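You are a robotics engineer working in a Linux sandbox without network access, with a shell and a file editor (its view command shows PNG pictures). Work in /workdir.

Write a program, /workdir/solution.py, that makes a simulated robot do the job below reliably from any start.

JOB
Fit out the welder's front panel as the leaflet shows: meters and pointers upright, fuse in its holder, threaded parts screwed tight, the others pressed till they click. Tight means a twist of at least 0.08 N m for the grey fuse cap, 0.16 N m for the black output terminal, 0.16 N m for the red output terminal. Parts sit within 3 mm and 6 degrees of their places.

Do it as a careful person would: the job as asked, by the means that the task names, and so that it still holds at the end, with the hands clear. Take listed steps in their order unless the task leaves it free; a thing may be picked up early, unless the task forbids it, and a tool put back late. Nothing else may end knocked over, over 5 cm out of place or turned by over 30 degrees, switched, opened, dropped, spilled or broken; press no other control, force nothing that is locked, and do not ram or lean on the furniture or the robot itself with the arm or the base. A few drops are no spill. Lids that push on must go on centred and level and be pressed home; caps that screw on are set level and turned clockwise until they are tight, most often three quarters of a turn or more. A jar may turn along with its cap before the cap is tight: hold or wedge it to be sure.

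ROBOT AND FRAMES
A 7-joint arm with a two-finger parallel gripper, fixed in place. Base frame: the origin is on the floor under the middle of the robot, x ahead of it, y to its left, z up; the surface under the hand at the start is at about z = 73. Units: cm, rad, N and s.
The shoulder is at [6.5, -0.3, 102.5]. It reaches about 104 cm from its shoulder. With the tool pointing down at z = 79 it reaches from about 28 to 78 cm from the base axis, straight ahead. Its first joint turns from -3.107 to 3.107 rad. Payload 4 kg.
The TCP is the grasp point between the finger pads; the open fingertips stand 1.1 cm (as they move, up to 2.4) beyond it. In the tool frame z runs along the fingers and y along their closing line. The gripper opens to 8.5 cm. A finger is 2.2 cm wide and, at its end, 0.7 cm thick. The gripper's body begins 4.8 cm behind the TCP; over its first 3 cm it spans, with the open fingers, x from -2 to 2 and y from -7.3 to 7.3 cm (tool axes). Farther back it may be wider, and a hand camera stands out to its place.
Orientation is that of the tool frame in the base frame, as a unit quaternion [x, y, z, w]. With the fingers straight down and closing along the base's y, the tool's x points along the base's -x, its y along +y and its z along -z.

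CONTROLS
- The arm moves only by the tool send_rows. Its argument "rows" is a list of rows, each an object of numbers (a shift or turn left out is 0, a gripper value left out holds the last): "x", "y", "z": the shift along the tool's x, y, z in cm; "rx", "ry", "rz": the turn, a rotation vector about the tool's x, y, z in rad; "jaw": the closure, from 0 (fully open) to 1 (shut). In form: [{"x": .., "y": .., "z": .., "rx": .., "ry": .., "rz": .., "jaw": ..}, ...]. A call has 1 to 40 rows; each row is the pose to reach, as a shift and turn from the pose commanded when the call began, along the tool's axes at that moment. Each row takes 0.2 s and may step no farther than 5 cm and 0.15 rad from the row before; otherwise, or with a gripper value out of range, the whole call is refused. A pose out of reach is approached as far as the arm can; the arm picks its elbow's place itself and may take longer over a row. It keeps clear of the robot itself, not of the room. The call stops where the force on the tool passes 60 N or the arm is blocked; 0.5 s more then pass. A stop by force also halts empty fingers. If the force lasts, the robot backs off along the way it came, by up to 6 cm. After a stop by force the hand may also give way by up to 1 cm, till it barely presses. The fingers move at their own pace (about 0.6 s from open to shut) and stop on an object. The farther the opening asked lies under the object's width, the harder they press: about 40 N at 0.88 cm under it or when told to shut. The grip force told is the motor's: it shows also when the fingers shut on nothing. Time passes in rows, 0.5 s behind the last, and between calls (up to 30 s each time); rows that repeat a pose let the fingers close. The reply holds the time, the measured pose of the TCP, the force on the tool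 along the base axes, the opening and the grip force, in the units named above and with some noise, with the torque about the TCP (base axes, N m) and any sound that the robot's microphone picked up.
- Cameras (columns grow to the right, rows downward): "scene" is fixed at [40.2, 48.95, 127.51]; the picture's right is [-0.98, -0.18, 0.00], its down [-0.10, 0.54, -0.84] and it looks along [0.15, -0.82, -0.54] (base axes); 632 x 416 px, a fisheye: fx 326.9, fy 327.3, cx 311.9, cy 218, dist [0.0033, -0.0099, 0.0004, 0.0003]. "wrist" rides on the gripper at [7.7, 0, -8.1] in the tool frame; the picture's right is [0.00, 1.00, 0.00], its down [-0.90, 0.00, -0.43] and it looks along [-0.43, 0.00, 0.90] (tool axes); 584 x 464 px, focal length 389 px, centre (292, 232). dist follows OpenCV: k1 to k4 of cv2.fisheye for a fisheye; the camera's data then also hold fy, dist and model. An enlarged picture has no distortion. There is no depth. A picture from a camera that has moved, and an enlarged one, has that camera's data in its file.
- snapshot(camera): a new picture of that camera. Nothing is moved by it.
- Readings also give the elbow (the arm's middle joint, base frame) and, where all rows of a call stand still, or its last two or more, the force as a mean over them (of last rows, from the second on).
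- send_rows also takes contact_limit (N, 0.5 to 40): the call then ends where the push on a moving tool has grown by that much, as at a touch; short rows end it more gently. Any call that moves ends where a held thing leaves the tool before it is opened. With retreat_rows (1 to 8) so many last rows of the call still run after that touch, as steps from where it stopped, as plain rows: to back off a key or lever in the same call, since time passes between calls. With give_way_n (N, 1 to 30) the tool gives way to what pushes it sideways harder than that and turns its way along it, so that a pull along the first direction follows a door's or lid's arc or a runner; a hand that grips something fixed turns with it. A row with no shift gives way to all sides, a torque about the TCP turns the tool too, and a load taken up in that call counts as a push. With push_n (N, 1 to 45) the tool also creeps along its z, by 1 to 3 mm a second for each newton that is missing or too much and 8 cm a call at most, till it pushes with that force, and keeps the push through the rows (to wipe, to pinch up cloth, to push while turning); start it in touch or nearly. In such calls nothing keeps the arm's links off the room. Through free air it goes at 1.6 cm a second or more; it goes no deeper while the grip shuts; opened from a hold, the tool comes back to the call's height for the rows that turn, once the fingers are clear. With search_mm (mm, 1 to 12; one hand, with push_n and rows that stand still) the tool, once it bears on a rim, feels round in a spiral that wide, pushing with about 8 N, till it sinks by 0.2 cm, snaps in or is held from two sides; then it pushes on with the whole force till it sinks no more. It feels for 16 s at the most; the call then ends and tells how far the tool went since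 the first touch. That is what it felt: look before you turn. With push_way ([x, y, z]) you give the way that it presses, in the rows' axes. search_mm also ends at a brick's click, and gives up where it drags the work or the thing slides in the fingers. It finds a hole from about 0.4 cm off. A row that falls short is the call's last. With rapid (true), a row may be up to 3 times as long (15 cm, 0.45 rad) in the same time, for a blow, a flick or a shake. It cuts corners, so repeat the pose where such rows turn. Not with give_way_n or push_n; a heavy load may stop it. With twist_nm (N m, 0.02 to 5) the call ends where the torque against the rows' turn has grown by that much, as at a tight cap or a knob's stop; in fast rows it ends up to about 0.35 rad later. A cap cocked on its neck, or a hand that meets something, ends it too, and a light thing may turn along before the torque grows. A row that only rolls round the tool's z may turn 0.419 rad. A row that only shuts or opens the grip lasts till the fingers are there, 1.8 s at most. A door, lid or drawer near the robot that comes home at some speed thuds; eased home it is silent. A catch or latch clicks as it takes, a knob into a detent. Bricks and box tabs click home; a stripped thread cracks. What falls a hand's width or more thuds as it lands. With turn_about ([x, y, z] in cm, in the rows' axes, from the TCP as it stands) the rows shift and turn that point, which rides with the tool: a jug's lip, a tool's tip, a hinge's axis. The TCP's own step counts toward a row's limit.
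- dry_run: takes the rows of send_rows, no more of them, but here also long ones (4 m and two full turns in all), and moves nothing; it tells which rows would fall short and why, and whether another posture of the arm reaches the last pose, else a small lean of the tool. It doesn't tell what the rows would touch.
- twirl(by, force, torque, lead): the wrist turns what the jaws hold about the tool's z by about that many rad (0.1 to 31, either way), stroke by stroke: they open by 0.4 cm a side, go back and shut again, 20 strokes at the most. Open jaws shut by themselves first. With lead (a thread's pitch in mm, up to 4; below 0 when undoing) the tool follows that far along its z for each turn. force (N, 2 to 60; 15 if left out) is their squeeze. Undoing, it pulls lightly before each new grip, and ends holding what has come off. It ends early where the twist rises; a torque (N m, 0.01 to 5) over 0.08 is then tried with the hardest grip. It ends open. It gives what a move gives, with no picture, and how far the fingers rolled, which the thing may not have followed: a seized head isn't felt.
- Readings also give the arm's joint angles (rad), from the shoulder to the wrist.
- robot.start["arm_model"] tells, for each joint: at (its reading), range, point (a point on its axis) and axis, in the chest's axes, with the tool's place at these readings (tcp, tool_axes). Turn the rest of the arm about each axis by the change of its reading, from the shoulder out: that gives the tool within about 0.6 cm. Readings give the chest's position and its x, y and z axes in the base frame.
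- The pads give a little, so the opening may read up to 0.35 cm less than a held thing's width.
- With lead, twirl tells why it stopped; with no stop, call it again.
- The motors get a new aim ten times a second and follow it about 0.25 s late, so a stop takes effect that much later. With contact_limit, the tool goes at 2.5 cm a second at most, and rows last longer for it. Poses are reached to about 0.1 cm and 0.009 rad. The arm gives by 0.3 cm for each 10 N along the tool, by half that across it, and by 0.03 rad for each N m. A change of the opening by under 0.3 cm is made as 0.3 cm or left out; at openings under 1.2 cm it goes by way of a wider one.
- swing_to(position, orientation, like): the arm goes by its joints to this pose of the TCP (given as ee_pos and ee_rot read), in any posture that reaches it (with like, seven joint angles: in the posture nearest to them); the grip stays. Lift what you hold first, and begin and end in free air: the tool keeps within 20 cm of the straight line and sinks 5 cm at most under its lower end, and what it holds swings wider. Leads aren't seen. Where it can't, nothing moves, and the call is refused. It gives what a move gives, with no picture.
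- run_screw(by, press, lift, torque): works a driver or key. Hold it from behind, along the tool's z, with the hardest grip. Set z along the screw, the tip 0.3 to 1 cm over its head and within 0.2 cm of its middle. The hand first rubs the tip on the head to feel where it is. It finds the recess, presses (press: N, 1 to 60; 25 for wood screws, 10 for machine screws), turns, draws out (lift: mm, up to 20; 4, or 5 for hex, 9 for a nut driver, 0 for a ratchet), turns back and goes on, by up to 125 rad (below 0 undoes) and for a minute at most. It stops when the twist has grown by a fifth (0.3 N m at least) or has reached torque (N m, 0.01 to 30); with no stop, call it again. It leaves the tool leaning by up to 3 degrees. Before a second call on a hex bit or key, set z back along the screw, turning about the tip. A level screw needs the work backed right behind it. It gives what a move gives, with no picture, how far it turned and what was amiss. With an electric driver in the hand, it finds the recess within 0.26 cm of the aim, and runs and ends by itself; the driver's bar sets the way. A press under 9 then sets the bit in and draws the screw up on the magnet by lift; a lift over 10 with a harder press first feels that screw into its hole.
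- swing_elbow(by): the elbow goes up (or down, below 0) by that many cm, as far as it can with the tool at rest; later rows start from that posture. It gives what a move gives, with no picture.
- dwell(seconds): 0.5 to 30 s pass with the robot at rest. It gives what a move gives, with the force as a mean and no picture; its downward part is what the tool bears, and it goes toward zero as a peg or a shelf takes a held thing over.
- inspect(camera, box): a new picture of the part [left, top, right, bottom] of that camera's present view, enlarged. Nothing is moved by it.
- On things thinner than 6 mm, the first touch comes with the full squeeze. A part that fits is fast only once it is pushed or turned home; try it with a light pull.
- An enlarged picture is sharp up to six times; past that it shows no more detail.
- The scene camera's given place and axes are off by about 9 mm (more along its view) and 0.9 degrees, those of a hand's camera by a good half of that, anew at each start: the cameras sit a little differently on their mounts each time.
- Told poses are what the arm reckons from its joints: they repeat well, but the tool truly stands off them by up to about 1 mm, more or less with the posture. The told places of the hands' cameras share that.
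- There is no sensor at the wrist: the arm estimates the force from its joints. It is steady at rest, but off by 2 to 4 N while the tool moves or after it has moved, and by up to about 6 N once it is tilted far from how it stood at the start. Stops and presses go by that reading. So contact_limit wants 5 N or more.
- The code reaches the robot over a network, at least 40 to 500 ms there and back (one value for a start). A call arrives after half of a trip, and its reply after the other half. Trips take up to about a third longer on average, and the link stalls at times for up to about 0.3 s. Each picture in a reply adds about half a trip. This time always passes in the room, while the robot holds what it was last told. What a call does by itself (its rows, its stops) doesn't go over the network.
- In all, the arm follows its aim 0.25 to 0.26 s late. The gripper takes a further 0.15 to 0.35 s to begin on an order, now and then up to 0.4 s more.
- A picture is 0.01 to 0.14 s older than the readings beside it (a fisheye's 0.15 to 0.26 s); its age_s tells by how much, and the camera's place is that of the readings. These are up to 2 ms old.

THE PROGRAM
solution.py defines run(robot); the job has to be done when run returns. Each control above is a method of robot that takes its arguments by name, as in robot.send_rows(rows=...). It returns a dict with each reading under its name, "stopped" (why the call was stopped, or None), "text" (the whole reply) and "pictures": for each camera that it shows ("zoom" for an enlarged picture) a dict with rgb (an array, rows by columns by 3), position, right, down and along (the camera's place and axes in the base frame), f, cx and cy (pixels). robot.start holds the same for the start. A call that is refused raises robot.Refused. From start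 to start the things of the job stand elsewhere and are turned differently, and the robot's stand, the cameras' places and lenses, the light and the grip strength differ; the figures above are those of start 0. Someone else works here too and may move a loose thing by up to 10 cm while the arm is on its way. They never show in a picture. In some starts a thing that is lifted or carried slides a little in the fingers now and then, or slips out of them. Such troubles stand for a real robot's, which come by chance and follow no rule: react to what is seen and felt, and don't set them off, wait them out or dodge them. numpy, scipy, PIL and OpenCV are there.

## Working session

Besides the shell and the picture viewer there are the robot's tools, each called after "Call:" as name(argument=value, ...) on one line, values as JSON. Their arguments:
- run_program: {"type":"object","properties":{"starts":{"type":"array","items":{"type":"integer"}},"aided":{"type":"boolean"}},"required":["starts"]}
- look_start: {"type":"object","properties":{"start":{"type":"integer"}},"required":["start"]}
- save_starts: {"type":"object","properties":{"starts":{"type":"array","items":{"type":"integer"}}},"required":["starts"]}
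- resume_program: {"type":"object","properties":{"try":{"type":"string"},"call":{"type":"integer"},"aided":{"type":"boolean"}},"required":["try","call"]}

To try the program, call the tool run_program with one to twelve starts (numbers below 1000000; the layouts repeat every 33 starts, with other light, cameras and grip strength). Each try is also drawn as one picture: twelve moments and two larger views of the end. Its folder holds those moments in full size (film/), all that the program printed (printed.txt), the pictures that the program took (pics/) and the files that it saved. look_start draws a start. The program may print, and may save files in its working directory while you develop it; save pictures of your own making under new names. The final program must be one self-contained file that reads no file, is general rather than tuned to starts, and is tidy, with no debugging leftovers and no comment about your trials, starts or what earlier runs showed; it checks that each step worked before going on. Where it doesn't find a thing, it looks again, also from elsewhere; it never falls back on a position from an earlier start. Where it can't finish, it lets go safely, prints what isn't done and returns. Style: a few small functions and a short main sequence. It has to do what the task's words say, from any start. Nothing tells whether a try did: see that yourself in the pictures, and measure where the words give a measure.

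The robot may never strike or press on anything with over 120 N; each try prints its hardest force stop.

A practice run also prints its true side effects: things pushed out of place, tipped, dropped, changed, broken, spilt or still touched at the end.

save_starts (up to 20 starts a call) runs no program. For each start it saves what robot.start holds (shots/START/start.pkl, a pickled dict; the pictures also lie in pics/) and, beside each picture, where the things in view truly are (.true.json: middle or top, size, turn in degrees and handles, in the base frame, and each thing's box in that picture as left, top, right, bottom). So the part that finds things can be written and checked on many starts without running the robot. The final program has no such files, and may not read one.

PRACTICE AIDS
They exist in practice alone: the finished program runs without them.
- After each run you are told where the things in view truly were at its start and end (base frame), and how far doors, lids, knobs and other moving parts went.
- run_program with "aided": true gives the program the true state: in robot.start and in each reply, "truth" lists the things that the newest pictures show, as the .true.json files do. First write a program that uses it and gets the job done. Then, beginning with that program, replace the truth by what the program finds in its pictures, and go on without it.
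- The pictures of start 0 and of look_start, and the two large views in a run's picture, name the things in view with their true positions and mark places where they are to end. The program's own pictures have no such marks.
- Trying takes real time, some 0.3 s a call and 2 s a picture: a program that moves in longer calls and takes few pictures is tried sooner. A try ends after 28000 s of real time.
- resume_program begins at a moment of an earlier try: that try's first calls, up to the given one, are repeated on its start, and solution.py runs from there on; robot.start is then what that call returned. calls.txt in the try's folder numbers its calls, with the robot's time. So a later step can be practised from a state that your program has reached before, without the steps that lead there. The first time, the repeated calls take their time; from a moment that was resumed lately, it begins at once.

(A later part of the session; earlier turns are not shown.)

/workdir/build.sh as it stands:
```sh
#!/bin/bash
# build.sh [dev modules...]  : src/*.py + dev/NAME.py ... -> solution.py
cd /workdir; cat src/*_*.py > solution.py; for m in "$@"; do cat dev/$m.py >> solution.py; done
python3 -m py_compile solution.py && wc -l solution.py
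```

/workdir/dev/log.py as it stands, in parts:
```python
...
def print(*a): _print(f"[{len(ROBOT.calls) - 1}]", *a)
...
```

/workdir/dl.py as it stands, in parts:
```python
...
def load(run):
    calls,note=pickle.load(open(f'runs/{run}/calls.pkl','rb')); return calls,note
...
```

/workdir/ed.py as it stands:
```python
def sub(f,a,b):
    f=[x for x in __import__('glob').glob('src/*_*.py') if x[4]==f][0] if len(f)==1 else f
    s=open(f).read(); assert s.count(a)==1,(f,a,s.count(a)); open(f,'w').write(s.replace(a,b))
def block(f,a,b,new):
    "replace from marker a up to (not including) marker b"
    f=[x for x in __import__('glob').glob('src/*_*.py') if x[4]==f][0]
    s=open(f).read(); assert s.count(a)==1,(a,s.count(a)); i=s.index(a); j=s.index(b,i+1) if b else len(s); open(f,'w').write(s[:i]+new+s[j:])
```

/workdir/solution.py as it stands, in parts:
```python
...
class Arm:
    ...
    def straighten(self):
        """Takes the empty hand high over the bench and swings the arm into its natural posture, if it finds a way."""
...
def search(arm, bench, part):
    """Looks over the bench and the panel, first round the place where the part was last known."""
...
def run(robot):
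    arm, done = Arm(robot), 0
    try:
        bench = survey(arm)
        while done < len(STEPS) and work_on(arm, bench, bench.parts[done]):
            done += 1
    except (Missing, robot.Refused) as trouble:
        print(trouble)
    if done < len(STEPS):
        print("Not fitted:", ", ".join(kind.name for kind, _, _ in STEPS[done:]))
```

View /workdir/runs/038_start205/film.png

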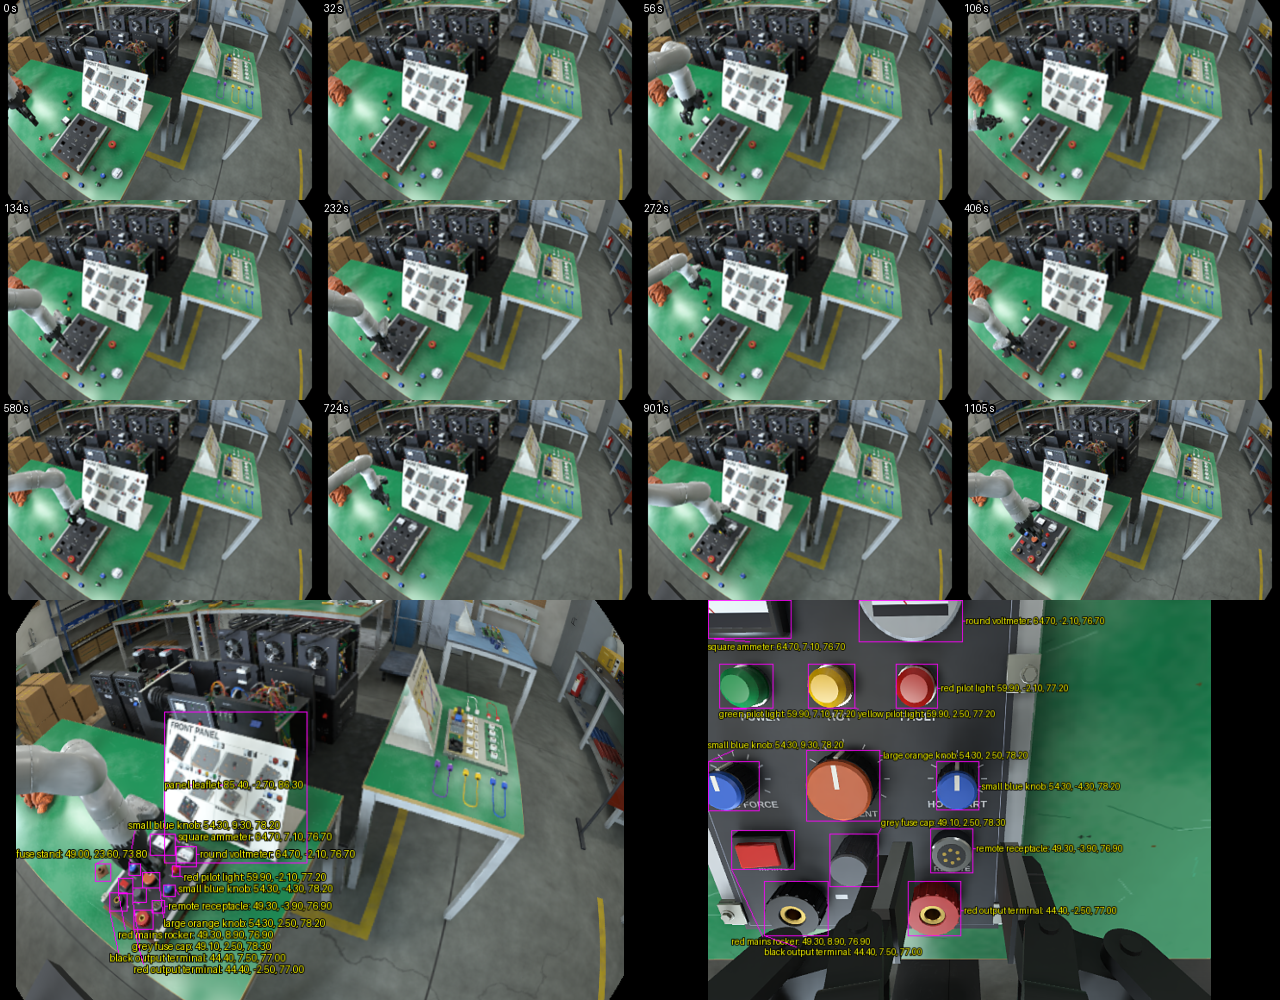

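```bash
cd /workdir && cat > e.py <<'EOF'
from ed import *
sub('j', '''            done += 1
    except''', '''            done += 1
        arm.straighten()
    except''')
EOF
python3 e.py && ./build.sh && tail -14 solution.py && diff solution.py sol_038.py
```

```text
1498 solution.py
    return False


def run(robot):
    arm, done = Arm(robot), 0
    try:
        bench = survey(arm)
        while done < len(STEPS) and work_on(arm, bench, bench.parts[done]):
            done += 1
        arm.straighten()
    except (Missing, robot.Refused) as trouble:
        print(trouble)
    if done < len(STEPS):
        print("Not fitted:", ", ".join(kind.name for kind, _, _ in STEPS[done:]))
1494d1493
<         arm.straighten()
```

Call:
run_program(starts=[217,218,219,220,221,222,223,224,225,226,227,228])

```text
start 217: the program ran to its end; ended at 1106 s after 413 calls; force stops 0; side effects: none; picture: runs/039_start217/film.png
truly, at the start (base frame, cm): square ammeter middle [69.9, 32.9, 74.5], turned 25.0 degrees; round voltmeter middle [67.3, -5.5, 74.5], turned -38.0 degrees; green pilot light middle [51.2, -19.9, 74.1], turned 39.0 degrees; yellow pilot light middle [52.2, 37.8, 74.1], turned -141.0 degrees; red pilot light middle [63.8, 42.1, 74.1], turned 167.0 degrees; large orange knob middle [58.3, -4.5, 74.0], turned 156.0 degrees; small blue knob middle [53.3, -10.2, 74.0], turned 35.0 degrees; small blue knob middle [43.9, 18.4, 74.0], turned -53.0 degrees; red mains rocker middle [61.0, 30.9, 74.5], turned -120.0 degrees; remote receptacle middle [72.9, 44.3, 74.3], turned 41.0 degrees; grey fuse cap middle [43.5, -16.2, 74.3], turned -50.0 degrees; black output terminal middle [78.7, 32.1, 74.6], turned -166.0 degrees; red output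 terminal middle [47.0, -8.5, 74.6], turned 174.0 degrees; panel leaflet middle [93.6, 3.4, 86.3], turned -93.0 degrees
truly, at the end (base frame, cm): square ammeter middle [69.7, 17.1, 76.7], turned -90.0 degrees; round voltmeter middle [69.7, 7.9, 76.7], turned -89.0 degrees; green pilot light middle [64.9, 17.1, 77.2], turned 173.0 degrees; yellow pilot light middle [64.9, 12.5, 77.2], turned -111.0 degrees; red pilot light middle [64.9, 7.9, 77.2], turned 156.0 degrees; large orange knob middle [59.3, 12.5, 78.2], turned -90.0 degrees; small blue knob middle [59.3, 19.3, 78.2], turned -91.0 degrees; small blue knob middle [59.3, 5.7, 78.2], turned -90.0 degrees; red mains rocker middle [54.3, 18.9, 76.9], turned -90.0 degrees; remote receptacle middle [54.3, 6.1, 76.9], turned 39.0 degrees; grey fuse cap middle [54.1, 12.5, 78.3], turned -66.0 degrees; black output terminal middle [49.4, 17.5, 77.0], turned -91.0 degrees; red output terminal middle [49.4, 7.5, 77.0], turned 178.0 degrees; fuse stand middle [47.0, 32.5, 73.8], turned -90.0 degrees

start 218: the program ran to its end; ended at 1085 s after 410 calls; force stops 0; side effects: none; picture: runs/039_start218/film.png
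truly, at the start (base frame, cm): panel fuse middle [66.3, 12.5, 74.9], turned 13.0 degrees; square ammeter middle [58.5, 24.9, 74.5], turned 146.0 degrees; round voltmeter middle [61.0, -30.6, 74.5], turned 129.0 degrees; green pilot light middle [53.1, -23.5, 74.1], turned 70.0 degrees; yellow pilot light middle [63.8, 17.4, 74.1], turned -180.0 degrees; red pilot light middle [42.0, 29.0, 74.1], turned 148.0 degrees; large orange knob middle [59.1, -16.1, 74.0], turned -164.0 degrees; small blue knob middle [34.4, -23.9, 74.0], turned -76.0 degrees; small blue knob middle [51.2, -18.7, 74.0], turned -64.0 degrees; red mains rocker middle [43.9, 38.6, 74.5], turned -143.0 degrees; remote receptacle middle [70.1, 21.3, 74.3], turned -17.0 degrees; grey fuse cap middle [34.5, -16.0, 74.3], turned -174.0 degrees; black output terminal middle [31.2, 5.8, 74.6], turned 178.0 degrees; red output terminal middle [42.5, -18.0, 74.6], turned 40.0 degrees; fuse stand middle [37.0, 22.5, 73.8], turned -90.0 degrees
truly, at the end (base frame, cm): square ammeter middle [59.7, 7.1, 76.7], turned -90.0 degrees; round voltmeter middle [59.7, -2.1, 76.7], turned -90.0 degrees; green pilot light middle [54.9, 7.1, 77.2], turned 163.0 degrees; yellow pilot light middle [54.9, 2.5, 77.2], turned 84.0 degrees; red pilot light middle [54.9, -2.1, 77.2], turned 177.0 degrees; large orange knob middle [49.3, 2.5, 78.2], turned -90.0 degrees; small blue knob middle [49.3, 9.3, 78.2], turned -90.0 degrees; small blue knob middle [49.3, -4.3, 78.2], turned -90.0 degrees; red mains rocker middle [44.3, 8.9, 76.9], turned -90.0 degrees; remote receptacle middle [44.3, -3.9, 76.9], turned -32.0 degrees; grey fuse cap middle [44.1, 2.5, 78.3], turned -174.0 degrees; black output terminal middle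 [39.4, 7.5, 77.0], turned -122.0 degrees; red output terminal middle [39.4, -2.5, 77.0], turned 40.0 degrees; panel leaflet middle [78.6, -6.6, 86.3], turned -89.0 degrees

start 219: the program ran to its end; ended at 1019 s after 414 calls; force stops 0; side effects: none; picture: runs/039_start219/film.png
truly, at the start (base frame, cm): panel fuse middle [57.9, 29.6, 74.9], turned 101.0 degrees; square ammeter middle [64.8, 44.3, 74.5], turned -156.0 degrees; round voltmeter middle [49.6, -12.0, 74.5], turned 108.0 degrees; green pilot light middle [60.1, -22.1, 74.1], turned -107.0 degrees; yellow pilot light middle [61.1, 21.1, 74.1], turned -126.0 degrees; red pilot light middle [56.5, 21.0, 74.1], turned 3.0 degrees; large orange knob middle [74.8, -15.7, 74.0], turned -6.0 degrees; small blue knob middle [68.3, -23.8, 74.0], turned -80.0 degrees; small blue knob middle [69.5, -13.2, 74.0], turned 107.0 degrees; red mains rocker middle [79.1, 34.8, 74.5], turned 63.0 degrees; remote receptacle middle [69.7, 22.1, 74.3], turned -49.0 degrees; grey fuse cap middle [76.9, -7.4, 74.3], turned -92.0 degrees; black output terminal middle [48.8, 10.5, 74.6], turned 113.0 degrees; red output terminal middle [60.5, -9.8, 74.6], turned 150.0 degrees
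truly, at the end (base frame, cm): square ammeter middle [74.7, 12.1, 76.7], turned -90.0 degrees; round voltmeter middle [74.7, 2.9, 76.7], turned -90.0 degrees; green pilot light middle [69.9, 12.1, 77.2], turned -169.0 degrees; yellow pilot light middle [69.9, 7.5, 77.2], turned -105.0 degrees; red pilot light middle [69.9, 2.9, 77.2], turned 177.0 degrees; large orange knob middle [64.3, 7.5, 78.2], turned -90.0 degrees; small blue knob middle [64.3, 0.7, 78.2], turned -90.0 degrees; small blue knob middle [64.3, 14.3, 78.2], turned -89.0 degrees; red mains rocker middle [59.3, 13.9, 76.9], turned -90.0 degrees; remote receptacle middle [59.3, 1.1, 76.9], turned -139.0 degrees; grey fuse cap middle [59.1, 7.5, 78.3], turned -92.0 degrees; black output terminal middle [54.4, 12.5, 77.0], turned 68.0 degrees; red output terminal middle [54.4, 2.5, 77.0], turned -165.0 degrees; fuse stand middle [52.0, 27.5, 73.8], turned -90.0 degrees
square ammeter: it does not show between the fingers

start 220: the program ran to its end; ended at 1110 s after 441 calls; force stops 0; side effects: none; picture: runs/039_start220/film.png
truly, at the start (base frame, cm): panel fuse middle [62.3, -3.6, 74.9], turned -117.0 degrees; square ammeter middle [55.3, 49.4, 74.5], turned 132.0 degrees; round voltmeter middle [49.6, 2.8, 74.5], turned 162.0 degrees; green pilot light middle [66.6, 1.6, 74.1], turned 179.0 degrees; yellow pilot light middle [57.3, 30.0, 74.1], turned 34.0 degrees; red pilot light middle [28.7, 37.6, 74.1], turned -11.0 degrees; large orange knob middle [75.4, -10.1, 74.0], turned 165.0 degrees; small blue knob middle [81.8, 10.5, 74.0], turned -106.0 degrees; small blue knob middle [77.0, 7.4, 74.0], turned 98.0 degrees; red mains rocker middle [55.3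, 37.2, 74.5], turned 86.0 degrees; remote receptacle middle [48.4, 24.5, 74.3], turned 32.0 degrees; grey fuse cap middle [85.4, -2.1, 74.3], turned 122.0 degrees; black output terminal middle [30.4, 20.1, 74.6], turned 122.0 degrees; red output terminal middle [68.3, -15.2, 74.6], turned -83.0 degrees
truly, at the end (base frame, cm): square ammeter middle [65.5, 26.0, 76.7], turned -45.0 degrees; round voltmeter middle [72.0, 19.5, 76.7], turned -44.0 degrees; green pilot light middle [62.1, 22.7, 77.2], turned -166.0 degrees; yellow pilot light middle [65.3, 19.4, 77.2], turned 142.0 degrees; red pilot light middle [68.6, 16.1, 77.2], turned -135.0 degrees; large orange knob middle [61.4, 15.4, 78.2], turned -45.0 degrees; small blue knob middle [56.6, 20.2, 78.2], turned -44.0 degrees; small blue knob middle [66.2, 10.6, 78.2], turned -45.0 degrees; red mains rocker middle [53.3, 16.4, 76.9], turned -45.0 degrees; remote receptacle middle [62.4, 7.4, 76.9], turned 62.0 degrees; grey fuse cap middle [57.7, 11.8, 78.3], turned 18.0 degrees; black output terminal middle [50.8, 12.0, 77.0], turned 152.0 degrees; red output terminal middle [57.9, 4.9, 77.0], turned -81.0 degrees; fuse stand middle [38.5, 20.9, 73.8], turned -45.0 degrees
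red output terminal: it does not show between the fingers

start 221: the program ran to its end; ended at 1168 s after 462 calls; force stops 0; side effects: none; picture: runs/039_start221/film.png
truly, at the start (base frame, cm): panel fuse middle [52.9, -13.6, 74.9], turned -150.0 degrees; square ammeter middle [68.4, -24.8, 74.5], turned -128.0 degrees; round voltmeter middle [45.6, -50.6, 74.5], turned 48.0 degrees; green pilot light middle [33.0, -35.3, 74.1], turned 133.0 degrees; yellow pilot light middle [82.3, -20.6, 74.1], turned 155.0 degrees; red pilot light middle [73.6, -20.0, 74.1], turned 76.0 degrees; large orange knob middle [36.7, -56.0, 74.0], turned 147.0 degrees; small blue knob middle [27.1, -34.2, 74.0], turned -121.0 degrees; small blue knob middle [22.6, -47.0, 74.0], turned -59.0 degrees; red mains rocker middle [64.0, -18.7, 74.5], turned -77.0 degrees; remote receptacle middle [59.0, 0.0, 74.3], turned 1.0 degrees; grey fuse cap middle [19.8, -35.7, 74.3], turned -81.0 degrees; black output terminal middle [43.1, -8.8, 74.6], turned 0.0 degrees; red output terminal middle [31.3, -45.1, 74.6], turned -125.0 degrees
truly, at the end (base frame, cm): square ammeter middle [57.8, -33.7, 76.7], turned -135.0 degrees; round voltmeter middle [51.3, -40.2, 76.7], turned -134.0 degrees; green pilot light middle [54.4, -30.3, 77.2], turned 169.0 degrees; yellow pilot light middle [51.2, -33.5, 77.2], turned -6.0 degrees; red pilot light middle [47.9, -36.8, 77.2], turned 147.0 degrees; large orange knob middle [47.2, -29.6, 78.2], turned -135.0 degrees; small blue knob middle [52.0, -24.7, 78.2], turned -135.0 degrees; small blue knob middle [42.4, -34.4, 78.2], turned -135.0 degrees; red mains rocker middle [48.2, -21.5, 76.9], turned -135.0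 degrees; remote receptacle middle [39.2, -30.5, 76.9], turned 2.0 degrees; grey fuse cap middle [43.6, -25.9, 78.3], turned -81.0 degrees; black output terminal middle [43.8, -19.0, 77.0], turned -15.0 degrees; red output terminal middle [36.7, -26.1, 77.0], turned -125.0 degrees; panel leaflet middle [64.4, -55.4, 86.3], turned -135.0 degrees; fuse stand middle [52.7, -6.7, 73.8], turned -135.0 degrees
square ammeter: it does not show between the fingers
yellow pilot light: it slipped out of the fingers
orange knob: it slipped out of the fingers

start 222: the program ran to its end; ended at 1058 s after 419 calls; force stops 0; side effects: none; picture: runs/039_start222/film.png
truly, at the start (base frame, cm): panel fuse middle [17.4, 53.9, 74.9], turned -107.0 degrees; square ammeter middle [26.3, 62.3, 74.5], turned 84.0 degrees; round voltmeter middle [55.7, 36.4, 74.5], turned -3.0 degrees; green pilot light middle [51.7, 43.1, 74.1], turned 1.0 degrees; yellow pilot light middle [26.6, 76.2, 74.1], turned 122.0 degrees; red pilot light middle [16.9, 62.9, 74.1], turned 31.0 degrees; large orange knob middle [43.6, 14.2, 74.0], turned -86.0 degrees; small blue knob middle [61.9, 32.8, 74.0], turned 177.0 degrees; small blue knob middle [35.8, 21.3, 74.0], turned -58.0 degrees; remote receptacle middle [14.9, 76.6, 74.3], turned -82.0 degrees; grey fuse cap middle [26.1, 24.1, 74.3], turned 103.0 degrees; black output terminal middle [35.4, 69.9, 74.6], turned 30.0 degrees; red output terminal middle [48.8, 27.7, 74.6], turned 100.0 degrees; fuse stand middle [10.2, 49.1, 73.8], turned -45.0 degrees
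truly, at the end (base frame, cm): square ammeter middle [37.2, 54.3, 76.7], turned -45.0 degrees; round voltmeter middle [43.7, 47.8, 76.7], turned -44.0 degrees; green pilot light middle [33.8, 50.9, 77.2], turned -123.0 degrees; yellow pilot light middle [37.0, 47.7, 77.2], turned -101.0 degrees; red pilot light middle [40.3, 44.4, 77.2], turned -131.0 degrees; large orange knob middle [33.1, 43.7, 78.2], turned -45.0 degrees; small blue knob middle [28.3, 48.5, 78.2], turned -44.0 degrees; small blue knob middle [37.9, 38.9, 78.2], turned -45.0 degrees; red mains rocker middle [25.0, 44.7, 76.9], turned -45.0 degrees; remote receptacle middle [34.1, 35.7, 76.9], turned -67.0 degrees; grey fuse cap middle [29.4, 40.0, 78.3], turned 103.0 degrees; black output terminal middle [22.5, 40.2, 77.0], turned 90.0 degrees; red output terminal middle [29.6, 33.2, 77.0], turned 100.0 degrees; panel leaflet middle [62.1, 57.5, 86.3], turned -42.0 degrees

start 223: the program ran to its end; ended at 1015 s after 385 calls; force stops 0; side effects: none; picture: runs/039_start223/film.png
truly, at the start (base frame, cm): square ammeter middle [54.3, 30.0, 74.5], turned 165.0 degrees; round voltmeter middle [64.5, -16.3, 74.5], turned -117.0 degrees; green pilot light middle [57.9, -20.3, 74.1], turned -6.0 degrees; yellow pilot light middle [48.3, 42.5, 74.1], turned 173.0 degrees; large orange knob middle [53.1, -26.6, 74.0], turned 67.0 degrees; small blue knob middle [43.8, -18.7, 74.0], turned -114.0 degrees; small blue knob middle [73.1, -26.9, 74.0], turned 25.0 degrees; red mains rocker middle [66.7, 19.2, 74.5], turned -164.0 degrees; remote receptacle middle [60.4, 36.8, 74.3], turned 16.0 degrees; grey fuse cap middle [42.2, -1.2, 74.3], turned 99.0 degrees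; black output terminal middle [43.6, 30.1, 74.6], turned 178.0 degrees; red output terminal middle [40.9, 10.5, 74.6], turned 124.0 degrees
truly, at the end (base frame, cm): square ammeter middle [69.7, 7.1, 76.7], turned -90.0 degrees; round voltmeter middle [69.7, -2.1, 76.7], turned -90.0 degrees; green pilot light middle [64.9, 7.1, 77.2], turned -153.0 degrees; yellow pilot light middle [64.9, 2.5, 77.2], turned -98.0 degrees; red pilot light middle [64.9, -2.1, 77.2], turned -177.0 degrees; large orange knob middle [59.3, 2.5, 78.2], turned -90.0 degrees; small blue knob middle [59.3, -4.3, 78.2], turned -90.0 degrees; small blue knob middle [59.3, 9.3, 78.2], turned -91.0 degrees; red mains rocker middle [54.3, 8.9, 76.9], turned -90.0 degrees; remote receptacle middle [54.3, -3.9, 76.9], turned 14.0 degrees; grey fuse cap middle [54.1, 2.5, 78.3], turned 100.0 degrees; black output terminal middle [49.4, 7.5, 77.0], turned 179.0 degrees; red output terminal middle [49.4, -2.5, 77.0], turned 108.0 degrees; fuse stand middle [47.0, 22.5, 73.8], turned -90.0 degrees

start 224: the program ran to its end; ended at 982 s after 368 calls; force stops 0; side effects: none; picture: runs/039_start224/film.png
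truly, at the start (base frame, cm): panel fuse middle [36.0, 10.7, 74.9], turned 8.0 degrees; square ammeter middle [64.3, 34.9, 74.5], turned -29.0 degrees; round voltmeter middle [64.9, -4.1, 74.5], turned -95.0 degrees; green pilot light middle [49.6, -18.4, 74.1], turned -123.0 degrees; yellow pilot light middle [65.5, 42.3, 74.1], turned 163.0 degrees; red pilot light middle [75.9, 30.2, 74.1], turned 148.0 degrees; large orange knob middle [38.7, -0.2, 74.0], turned 70.0 degrees; small blue knob middle [51.8, -8.2, 74.0], turned -25.0 degrees; small blue knob middle [51.3, -2.5, 74.0], turned -83.0 degrees; red mains rocker middle [53.8, 38.9, 74.5], turned -19.0 degrees; remote receptacle middle [51.2, 32.1, 74.3], turned -117.0 degrees; grey fuse cap middle [58.7, -14.9, 74.3], turned 145.0 degrees; black output terminal middle [44.4, 43.6, 74.6], turned 163.0 degrees; red output terminal middle [42.1, -6.5, 74.6], turned -93.0 degrees; panel leaflet middle [85.9, 4.9, 86.3], turned -83.0 degrees
truly, at the end (base frame, cm): square ammeter middle [64.7, 17.1, 76.7], turned -90.0 degrees; round voltmeter middle [64.7, 7.9, 76.7], turned -90.0 degrees; green pilot light middle [59.9, 17.1, 77.2], turned 178.0 degrees; yellow pilot light middle [59.9, 12.5, 77.2], turned 175.0 degrees; red pilot light middle [59.9, 7.9, 77.2], turned -180.0 degrees; large orange knob middle [54.3, 12.5, 78.2], turned -90.0 degrees; small blue knob middle [54.3, 5.7, 78.2], turned -91.0 degrees; small blue knob middle [54.3, 19.3, 78.2], turned -91.0 degrees; red mains rocker middle [49.3, 18.9, 76.9], turned -90.0 degrees; remote receptacle middle [49.3, 6.1, 76.9], turned -117.0 degrees; grey fuse cap middle [49.1, 12.5, 78.3], turned 144.0 degrees; black output terminal middle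 [44.4, 17.5, 77.0], turned 134.0 degrees; red output terminal middle [44.4, 7.5, 77.0], turned -93.0 degrees; panel leaflet middle [85.9, 4.9, 86.3], turned -83.0 degrees

start 225: the program ran to its end; ended at 1138 s after 496 calls; force stops 0; side effects: none; picture: runs/039_start225/film.png
truly, at the start (base frame, cm): panel fuse middle [62.5, 29.0, 74.9], turned 110.0 degrees; square ammeter middle [59.8, 35.5, 74.5], turned -130.0 degrees; round voltmeter middle [67.0, -2.3, 74.5], turned 93.0 degrees; yellow pilot light middle [47.9, 31.4, 74.1], turned -32.0 degrees; red pilot light middle [63.1, 44.3, 74.1], turned 72.0 degrees; large orange knob middle [40.3, -4.3, 74.0], turned -63.0 degrees; small blue knob middle [37.0, -16.1, 74.0], turned 26.0 degrees; red mains rocker middle [85.2, 34.8, 74.5], turned 58.0 degrees; remote receptacle middle [44.6, 39.9, 74.3], turned 170.0 degrees; grey fuse cap middle [47.4, -13.8, 74.3], turned 44.0 degrees; black output terminal middle [70.1, 32.7, 74.6], turned -104.0 degrees; red output terminal middle [58.0, -10.5, 74.6], turned -12.0 degrees; fuse stand middle [42.0, 32.5, 73.8], turned -90.0 degrees
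truly, at the end (base frame, cm): square ammeter middle [64.7, 17.1, 76.7], turned -90.0 degrees; round voltmeter middle [64.7, 7.9, 76.7], turned -88.0 degrees; green pilot light middle [59.9, 17.1, 77.2], turned -170.0 degrees; yellow pilot light middle [59.9, 12.5, 77.2], turned 173.0 degrees; red pilot light middle [59.9, 7.9, 77.2], turned -154.0 degrees; large orange knob middle [54.3, 12.5, 78.2], turned -90.0 degrees; small blue knob middle [54.3, 5.7, 78.2], turned -90.0 degrees; small blue knob middle [54.3, 19.3, 78.2], turned -89.0 degrees; red mains rocker middle [49.3, 18.9, 76.9], turned -90.0 degrees; remote receptacle middle [49.3, 6.1, 76.9], turned 135.0 degrees; grey fuse cap middle [49.1, 12.5, 78.3], turned 44.0 degrees; black output terminal middle [44.4, 17.5, 77.0], turned -34.0 degrees; red output terminal middle [44.4, 7.5, 77.0], turned -11.0 degrees; panel leaflet middle [82.8, 2.9, 86.3], turned -90.0 degrees
truly, parts that move: meter welder power switch turns from 0 (shut) to 60 (open) degrees: -0 at the start, -0 to -0 on the way, -0 at the end; three-phase welder power switch turns from 0 (shut) to 60 (open) degrees: -0 at the start, -0 to -0 on the way, -0 at the end; meter welder current dial turns from 0 (shut) to 240 (open) degrees: 0 at the start, 0 to 0 on the way, 0 at the end
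square ammeter: it slipped out of the fingers
yellow pilot light: it does not show between the fingers
remote receptacle: it slipped out of the fingers
remote receptacle: it does not show between the fingers

start 226: the program ran to its end; ended at 1296 s after 482 calls; force stops 0; side effects: none; picture: runs/039_start226/film.png
truly, at the start (base frame, cm): panel fuse middle [32.4, 28.9, 74.9], turned -27.0 degrees; square ammeter middle [36.7, 53.7, 74.5], turned -58.0 degrees; round voltmeter middle [64.5, 14.9, 74.5], turned -67.0 degrees; green pilot light middle [76.2, 15.7, 74.1], turned -58.0 degrees; yellow pilot light middle [25.4, 51.3, 74.1], turned -3.0 degrees; red pilot light middle [38.8, 67.6, 74.1], turned 85.0 degrees; large orange knob middle [54.7, 7.8, 74.0], turned 56.0 degrees; small blue knob middle [67.0, 5.2, 74.0], turned 81.0 degrees; small blue knob middle [75.5, 6.0, 74.0], turned -150.0 degrees; red mains rocker middle [46.3, 66.3, 74.5], turned 44.0 degrees; remote receptacle middle [39.6, 41.7, 74.3], turned 153.0 degrees; grey fuse cap middle [46.5, 13.0, 74.3], turned -136.0 degrees; black output terminal middle [52.1, 55.9, 74.6], turned 42.0 degrees; red output terminal middle [36.4, 21.8, 74.6], turned -120.0 degrees; fuse stand middle [31.5, 35.0, 73.8], turned -45.0 degrees
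truly, at the end (base frame, cm): square ammeter middle [58.4, 40.2, 76.7], turned -45.0 degrees; round voltmeter middle [64.9, 33.7, 76.7], turned -45.0 degrees; green pilot light middle [55.0, 36.8, 77.2], turned -142.0 degrees; yellow pilot light middle [58.3, 33.5, 77.2], turned -167.0 degrees; red pilot light middle [61.5, 30.3, 77.2], turned -138.0 degrees; large orange knob middle [54.3, 29.6, 78.2], turned -45.0 degrees; small blue knob middle [59.1, 24.7, 78.2], turned -45.0 degrees; small blue knob middle [49.5, 34.4, 78.2], turned -46.0 degrees; red mains rocker middle [46.2, 30.5, 76.9], turned -45.0 degrees; remote receptacle middle [55.3, 21.5, 76.9], turned 139.0 degrees; grey fuse cap middle [50.6, 25.9, 78.3], turned -136.0 degrees; black output terminal middle [43.8, 26.1, 77.0], turned 42.0 degrees; red output terminal middle [50.8, 19.0, 77.0], turned -136.0 degrees; fuse stand middle [31.5, 35.0, 73.8], turned -45.0 degrees
black output terminal: it does not stay in view
blue knob: it does not show between the fingers

start 227: the program ran to its end; ended at 968 s after 400 calls; force stops 0; side effects: none; picture: runs/039_start227/film.png
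truly, at the start (base frame, cm): panel fuse middle [47.8, 21.0, 74.9], turned -35.0 degrees; square ammeter middle [70.4, 26.6, 74.5], turned -11.0 degrees; round voltmeter middle [69.2, -12.0, 74.5], turned 174.0 degrees; green pilot light middle [49.5, -17.4, 74.1], turned -114.0 degrees; yellow pilot light middle [54.5, 34.4, 74.1], turned 83.0 degrees; red pilot light middle [75.0, 36.1, 74.1], turned -117.0 degrees; large orange knob middle [61.8, -17.5, 74.0], turned 87.0 degrees; small blue knob middle [48.5, -7.8, 74.0], turned 134.0 degrees; small blue knob middle [72.2, -19.8, 74.0], turned 175.0 degrees; red mains rocker middle [47.0, 13.5, 74.5], turned 121.0 degrees; remote receptacle middle [93.0, 39.7, 74.3], turned 64.0 degrees; grey fuse cap middle [47.5, -3.1, 74.3], turned 8.0 degrees; black output terminal middle [62.1, 31.3, 74.6], turned 86.0 degrees; red output terminal middle [59.6, -9.5, 74.6], turned -138.0 degrees; fuse stand middle [52.0, 27.5, 73.8], turned -90.0 degrees
truly, at the end (base frame, cm): square ammeter middle [74.7, 12.1, 76.7], turned -89.0 degrees; round voltmeter middle [74.7, 2.9, 76.7], turned -90.0 degrees; green pilot light middle [69.9, 12.1, 77.2], turned -177.0 degrees; large orange knob middle [64.3, 7.5, 78.2], turned -90.0 degrees; small blue knob middle [64.3, 0.7, 78.2], turned -91.0 degrees; small blue knob middle [64.3, 14.3, 78.2], turned -90.0 degrees; red mains rocker middle [59.3, 13.9, 76.9], turned -90.0 degrees; remote receptacle middle [59.3, 1.1, 76.9], turned 4.0 degrees; grey fuse cap middle [59.1, 7.5, 78.3], turned 7.0 degrees; black output terminal middle [54.4, 12.5, 77.0], turned 71.0 degrees; red output terminal middle [54.4, 2.5, 77.0], turned -93.0 degrees; fuse stand middle [52.0, 27.5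, 73.8], turned -90.0 degrees
truly, parts that move: meter welder current dial turns from 0 (shut) to 240 (open) degrees: 0 at the start, 0 to 0 on the way, 0 at the end
square ammeter: it does not show between the fingers

start 228: the program ran to its end; ended at 1100 s after 451 calls; force stops 0; side effects: none; picture: runs/039_start228/film.png
truly, at the start (base frame, cm): panel fuse middle [62.5, 28.0, 74.9], turned -170.0 degrees; square ammeter middle [57.5, 42.5, 74.5], turned -140.0 degrees; round voltmeter middle [73.5, -6.5, 74.5], turned -118.0 degrees; green pilot light middle [65.3, -9.2, 74.1], turned 89.0 degrees; yellow pilot light middle [47.3, 42.0, 74.1], turned 60.0 degrees; red pilot light middle [74.5, 29.8, 74.1], turned -72.0 degrees; large orange knob middle [48.1, -8.3, 74.0], turned -121.0 degrees; small blue knob middle [44.8, -18.6, 74.0], turned 151.0 degrees; small blue knob middle [45.2, -2.2, 74.0], turned -19.0 degrees; red mains rocker middle [63.0, 52.0, 74.5], turned -164.0 degrees; remote receptacle middle [76.5, 51.1, 74.3], turned 31.0 degrees; grey fuse cap middle [59.9, -16.7, 74.3], turned -38.0 degrees; black output terminal middle [40.4, 18.1, 74.6], turned 115.0 degrees; red output terminal middle [58.1, -6.7, 74.6], turned 50.0 degrees; fuse stand middle [47.0, 32.5, 73.8], turned -90.0 degrees
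truly, at the end (base frame, cm): square ammeter middle [69.7, 17.1, 76.7], turned -90.0 degrees; round voltmeter middle [69.7, 7.9, 76.7], turned -89.0 degrees; green pilot light middle [64.9, 17.1, 77.2], turned -171.0 degrees; yellow pilot light middle [64.9, 12.5, 77.2], turned -108.0 degrees; red pilot light middle [64.9, 7.9, 77.2], turned -162.0 degrees; large orange knob middle [59.3, 12.5, 78.2], turned -90.0 degrees; small blue knob middle [59.3, 19.3, 78.2], turned -91.0 degrees; small blue knob middle [59.3, 5.7, 78.2], turned -90.0 degrees; red mains rocker middle [54.3, 18.9, 76.9], turned -90.0 degrees; remote receptacle middle [54.3, 6.1, 76.9], turned 15.0 degrees; grey fuse cap middle [54.1, 12.5, 78.3], turned -39.0 degrees; black output terminal middle [49.4, 17.5, 77.0], turned 100.0 degrees; red output terminal middle [49.4, 7.5, 77.0], turned 95.0 degrees; panel leaflet middle [89.7, 3.6, 86.3], turned -93.0 degrees; fuse stand middle [47.0, 32.5, 73.8], turned -90.0 degrees
```

```bash
cd /workdir && export OMP_NUM_THREADS=1 && cp solution.py sol_039.py && cat > t55.py <<'EOF'
import cv2, glob, re, numpy as np
fuse=[]
for d in sorted(glob.glob('runs/039_start*')):
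    calls=[l.split() for l in open(d+'/calls.txt')]
    tw=next(int(c[0]) for c in calls if c[3]=='twirl')
    pics=sorted(glob.glob(d+'/pics/*_wrist.png'),key=lambda p:int(re.search(r'/(\d+)_wrist',p).group(1)))
    nums=[int(re.search(r'/(\d+)_wrist',p).group(1)) for p in pics]
    snaps=[int(c[0]) for c in calls if c[3]=='snapshot']
    print(d,tw,[s for s in snaps if s<tw][-6:],nums[:3],nums[-2:],snaps[-1],len(nums),len(snaps))
EOF
python3 t55.py; ls runs/039_start227/pics | tail -4
```

```text
runs/039_start217 71 [41, 45, 54, 56, 59, 63] [0, 6, 10] [445, 453] 410 80 79
runs/039_start218 71 [42, 46, 53, 56, 59, 63] [0, 6, 10] [441, 449] 407 82 81
runs/039_start219 68 [41, 45, 51, 53, 56, 60] [0, 6, 10] [442, 450] 411 83 82
runs/039_start220 83 [53, 55, 58, 68, 71, 75] [0, 6, 9] [472, 481] 438 89 88
runs/039_start221 68 [41, 45, 51, 53, 56, 60] [0, 6, 10] [495, 503] 459 90 89
runs/039_start222 68 [41, 45, 51, 53, 56, 60] [0, 6, 10] [449, 457] 416 86 85
runs/039_start223 68 [41, 45, 51, 53, 56, 60] [0, 6, 10] [413, 421] 382 77 76
runs/039_start224 68 [41, 45, 51, 53, 56, 60] [0, 6, 10] [396, 404] 365 74 73
runs/039_start225 70 [40, 44, 53, 55, 58, 62] [0, 6, 10] [528, 537] 493 94 93
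runs/039_start226 68 [41, 45, 51, 53, 56, 60] [0, 6, 10] [518, 526] 479 103 102
runs/039_start227 70 [45, 51, 53, 55, 58, 62] [0, 6, 10] [425, 434] 397 83 82
runs/039_start228 67 [40, 44, 50, 52, 55, 59] [0, 6, 10] [481, 489] 448 87 86
425_wrist.json
425_wrist.png
434_wrist.json
434_wrist.png
```

View /workdir/runs/039_start227/film.png

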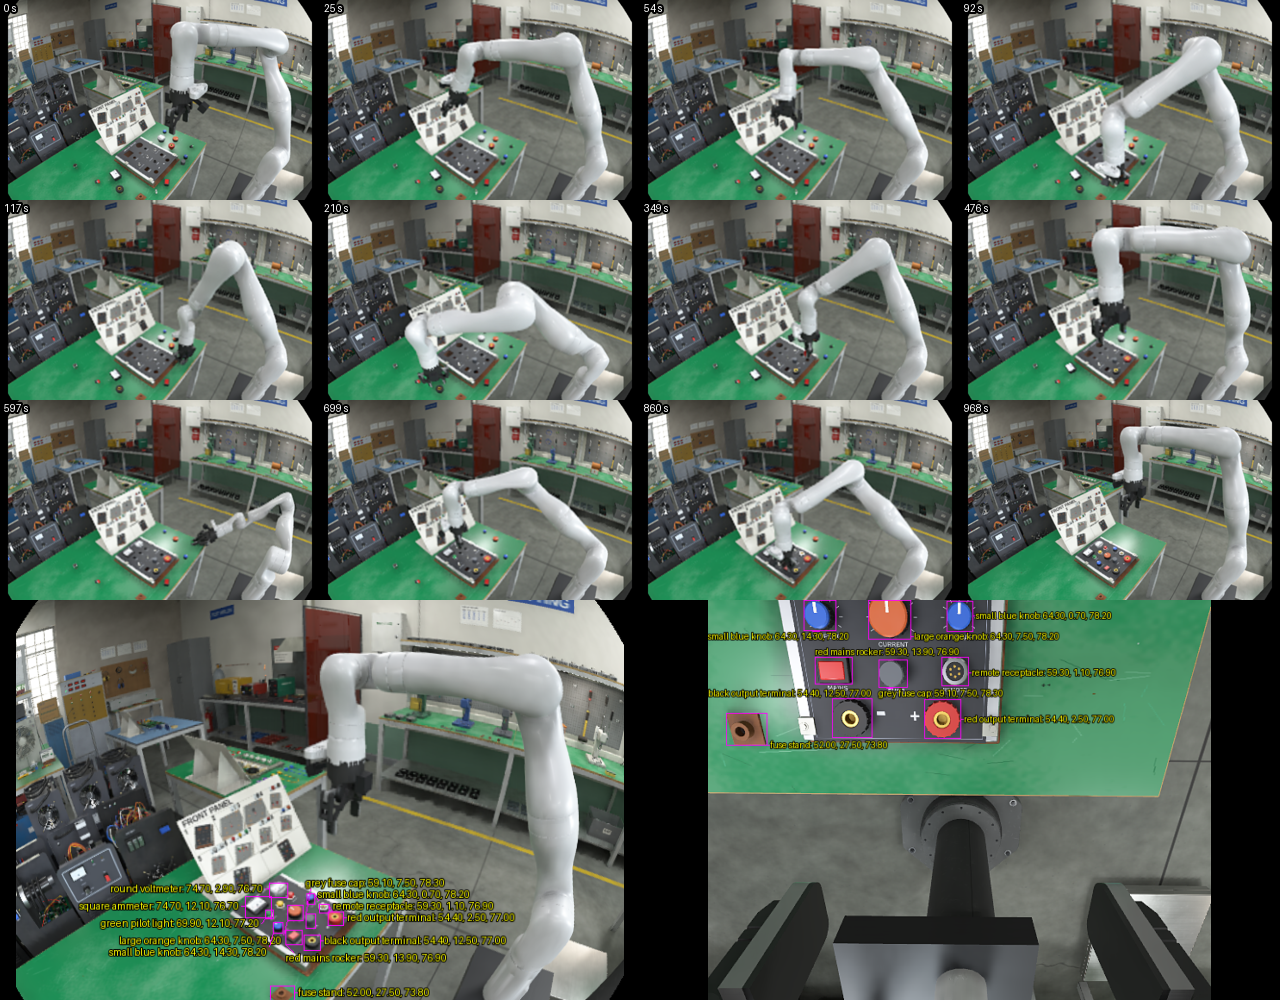

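```bash
cd /workdir && export OMP_NUM_THREADS=1 && cat > t55.py <<'EOF'
import cv2, glob, re, json, numpy as np
holder={217:(54.1,12.5),218:(44.1,2.5),219:(59.1,7.5),220:(57.7,11.8),221:(43.6,-25.9),222:(29.4,40.0),223:(54.1,2.5),224:(49.1,12.5),225:(49.1,12.5),226:(50.6,25.9),227:(59.1,7.5),228:(54.1,12.5)}
tiles=[]
for s,xy in holder.items():
    d=f'runs/039_start{s}'
    calls=[l.split() for l in open(d+'/calls.txt')]
    tw=next(int(c[0]) for c in calls if c[3]=='twirl')
    pics=sorted(glob.glob(d+'/pics/*_wrist.png'),key=lambda p:int(re.search(r'/(\d+)_wrist',p).group(1)))[1:]
    snaps=[int(c[0]) for c in calls if c[3]=='snapshot']
    before=[p for p,k in zip(pics,snaps) if k<tw][:-1]
    for p in before[::-1]:
        j=json.load(open(p[:-4]+'.json'))
        v=np.array([*xy,78.3])-j['position']
        if np.hypot(*v[:2])<11 and v[2]>-24: break
    z=v@j['along']; u=(v@j['right']/z*j['f']+j['cx'], v@j['down']/z*j['f']+j['cy'])
    t=cv2.resize(cv2.getRectSubPix(cv2.imread(p),(150,150),(float(u[0]),float(u[1]))),(200,200))
    cv2.putText(t,str(s),(3,15),0,.5,(0,255,255),1); tiles.append(t)
top=np.vstack([np.hstack(tiles[:6]),np.hstack(tiles[6:])])
low=np.hstack([cv2.resize(cv2.imread(f'runs/039_start227/pics/{n}_wrist.png'),(600,476)) for n in (425,434)])
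cv2.imwrite('view/check039.png',np.vstack([top,low]))
EOF
python3 t55.py
```

```text
(no output)
```

View /workdir/view/check039.png

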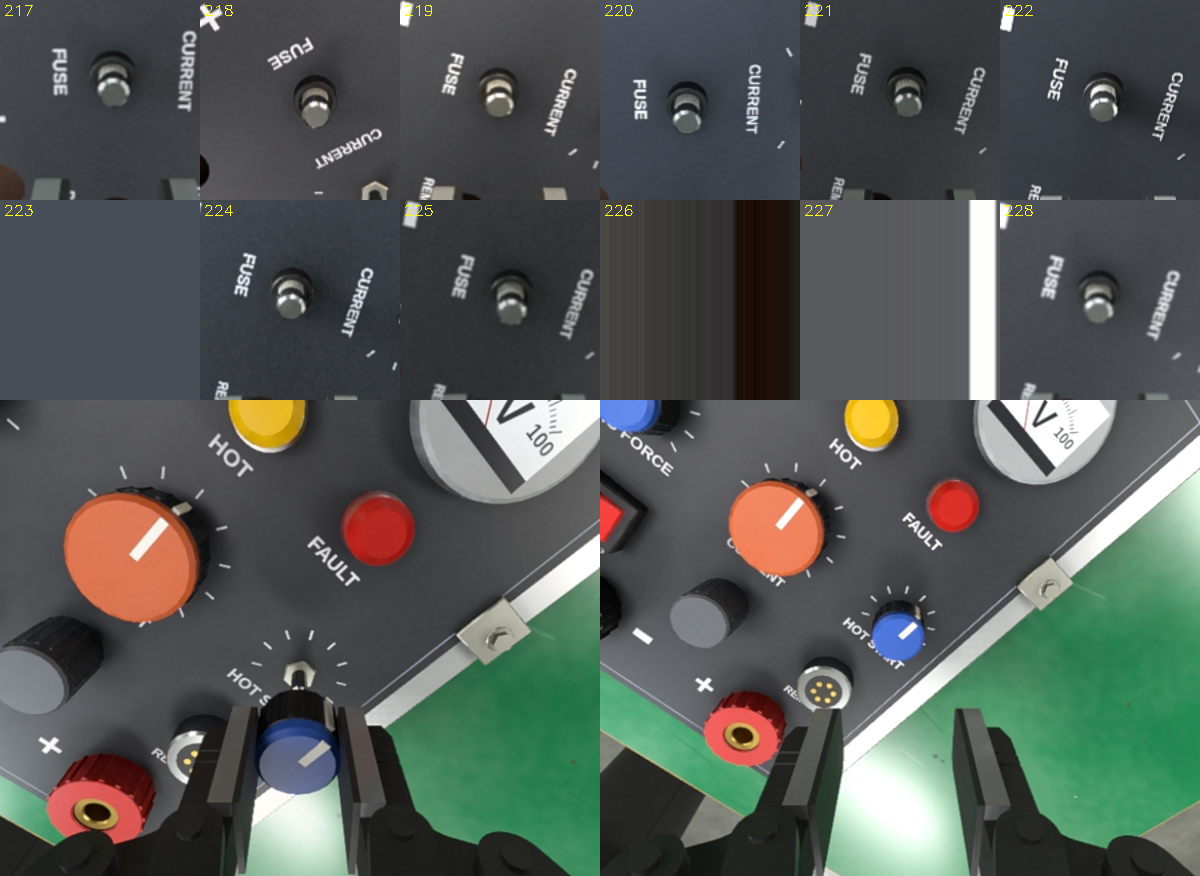

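```bash
cd /workdir && export OMP_NUM_THREADS=1 && python3 - <<'EOF'
s=open('t55.py').read()
s=s.replace("if np.hypot(*v[:2])<11 and v[2]>-24: break","z=v@j['along']\n        if np.hypot(*v[:2])<11 and v[2]>-24 and abs(v@j['right']/z)<.6 and abs(v@j['down']/z)<.5: break")
s=s.replace("cv2.imwrite('view/check039.png',np.vstack([top,low]))","cv2.imwrite('view/check039.png',np.hstack([tiles[6],tiles[9],tiles[10]]))")
open('t55.py','w').write(s)
EOF
python3 t55.py; cmp solution.py runs/039_start217/solution.py && echo "solution.py is the tested file"; grep -n "#" solution.py | grep -i -E "start [0-9]|run [0-9]|trial|debug|earlier" ; awk 'length>120' solution.py | wc -l; for d in runs/039_*; do echo "$d: $(tr '\n' ';' < $d/printed.txt)"; done
```

```text
solution.py is the tested file
0
runs/039_start217: 
runs/039_start218: 
runs/039_start219: square ammeter: it does not show between the fingers;
runs/039_start220: red output terminal: it does not show between the fingers;
runs/039_start221: square ammeter: it does not show between the fingers;yellow pilot light: it slipped out of the fingers;orange knob: it slipped out of the fingers;
runs/039_start222: 
runs/039_start223: 
runs/039_start224: 
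runs/039_start225: square ammeter: it slipped out of the fingers;yellow pilot light: it does not show between the fingers;remote receptacle: it slipped out of the fingers;remote receptacle: it does not show between the fingers;
runs/039_start226: black output terminal: it does not stay in view;blue knob: it does not show between the fingers;
runs/039_start227: square ammeter: it does not show between the fingers;
runs/039_start228: 
```

View /workdir/view/check039.png

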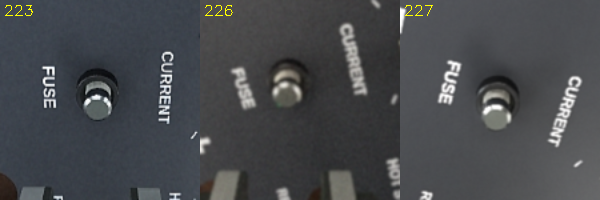

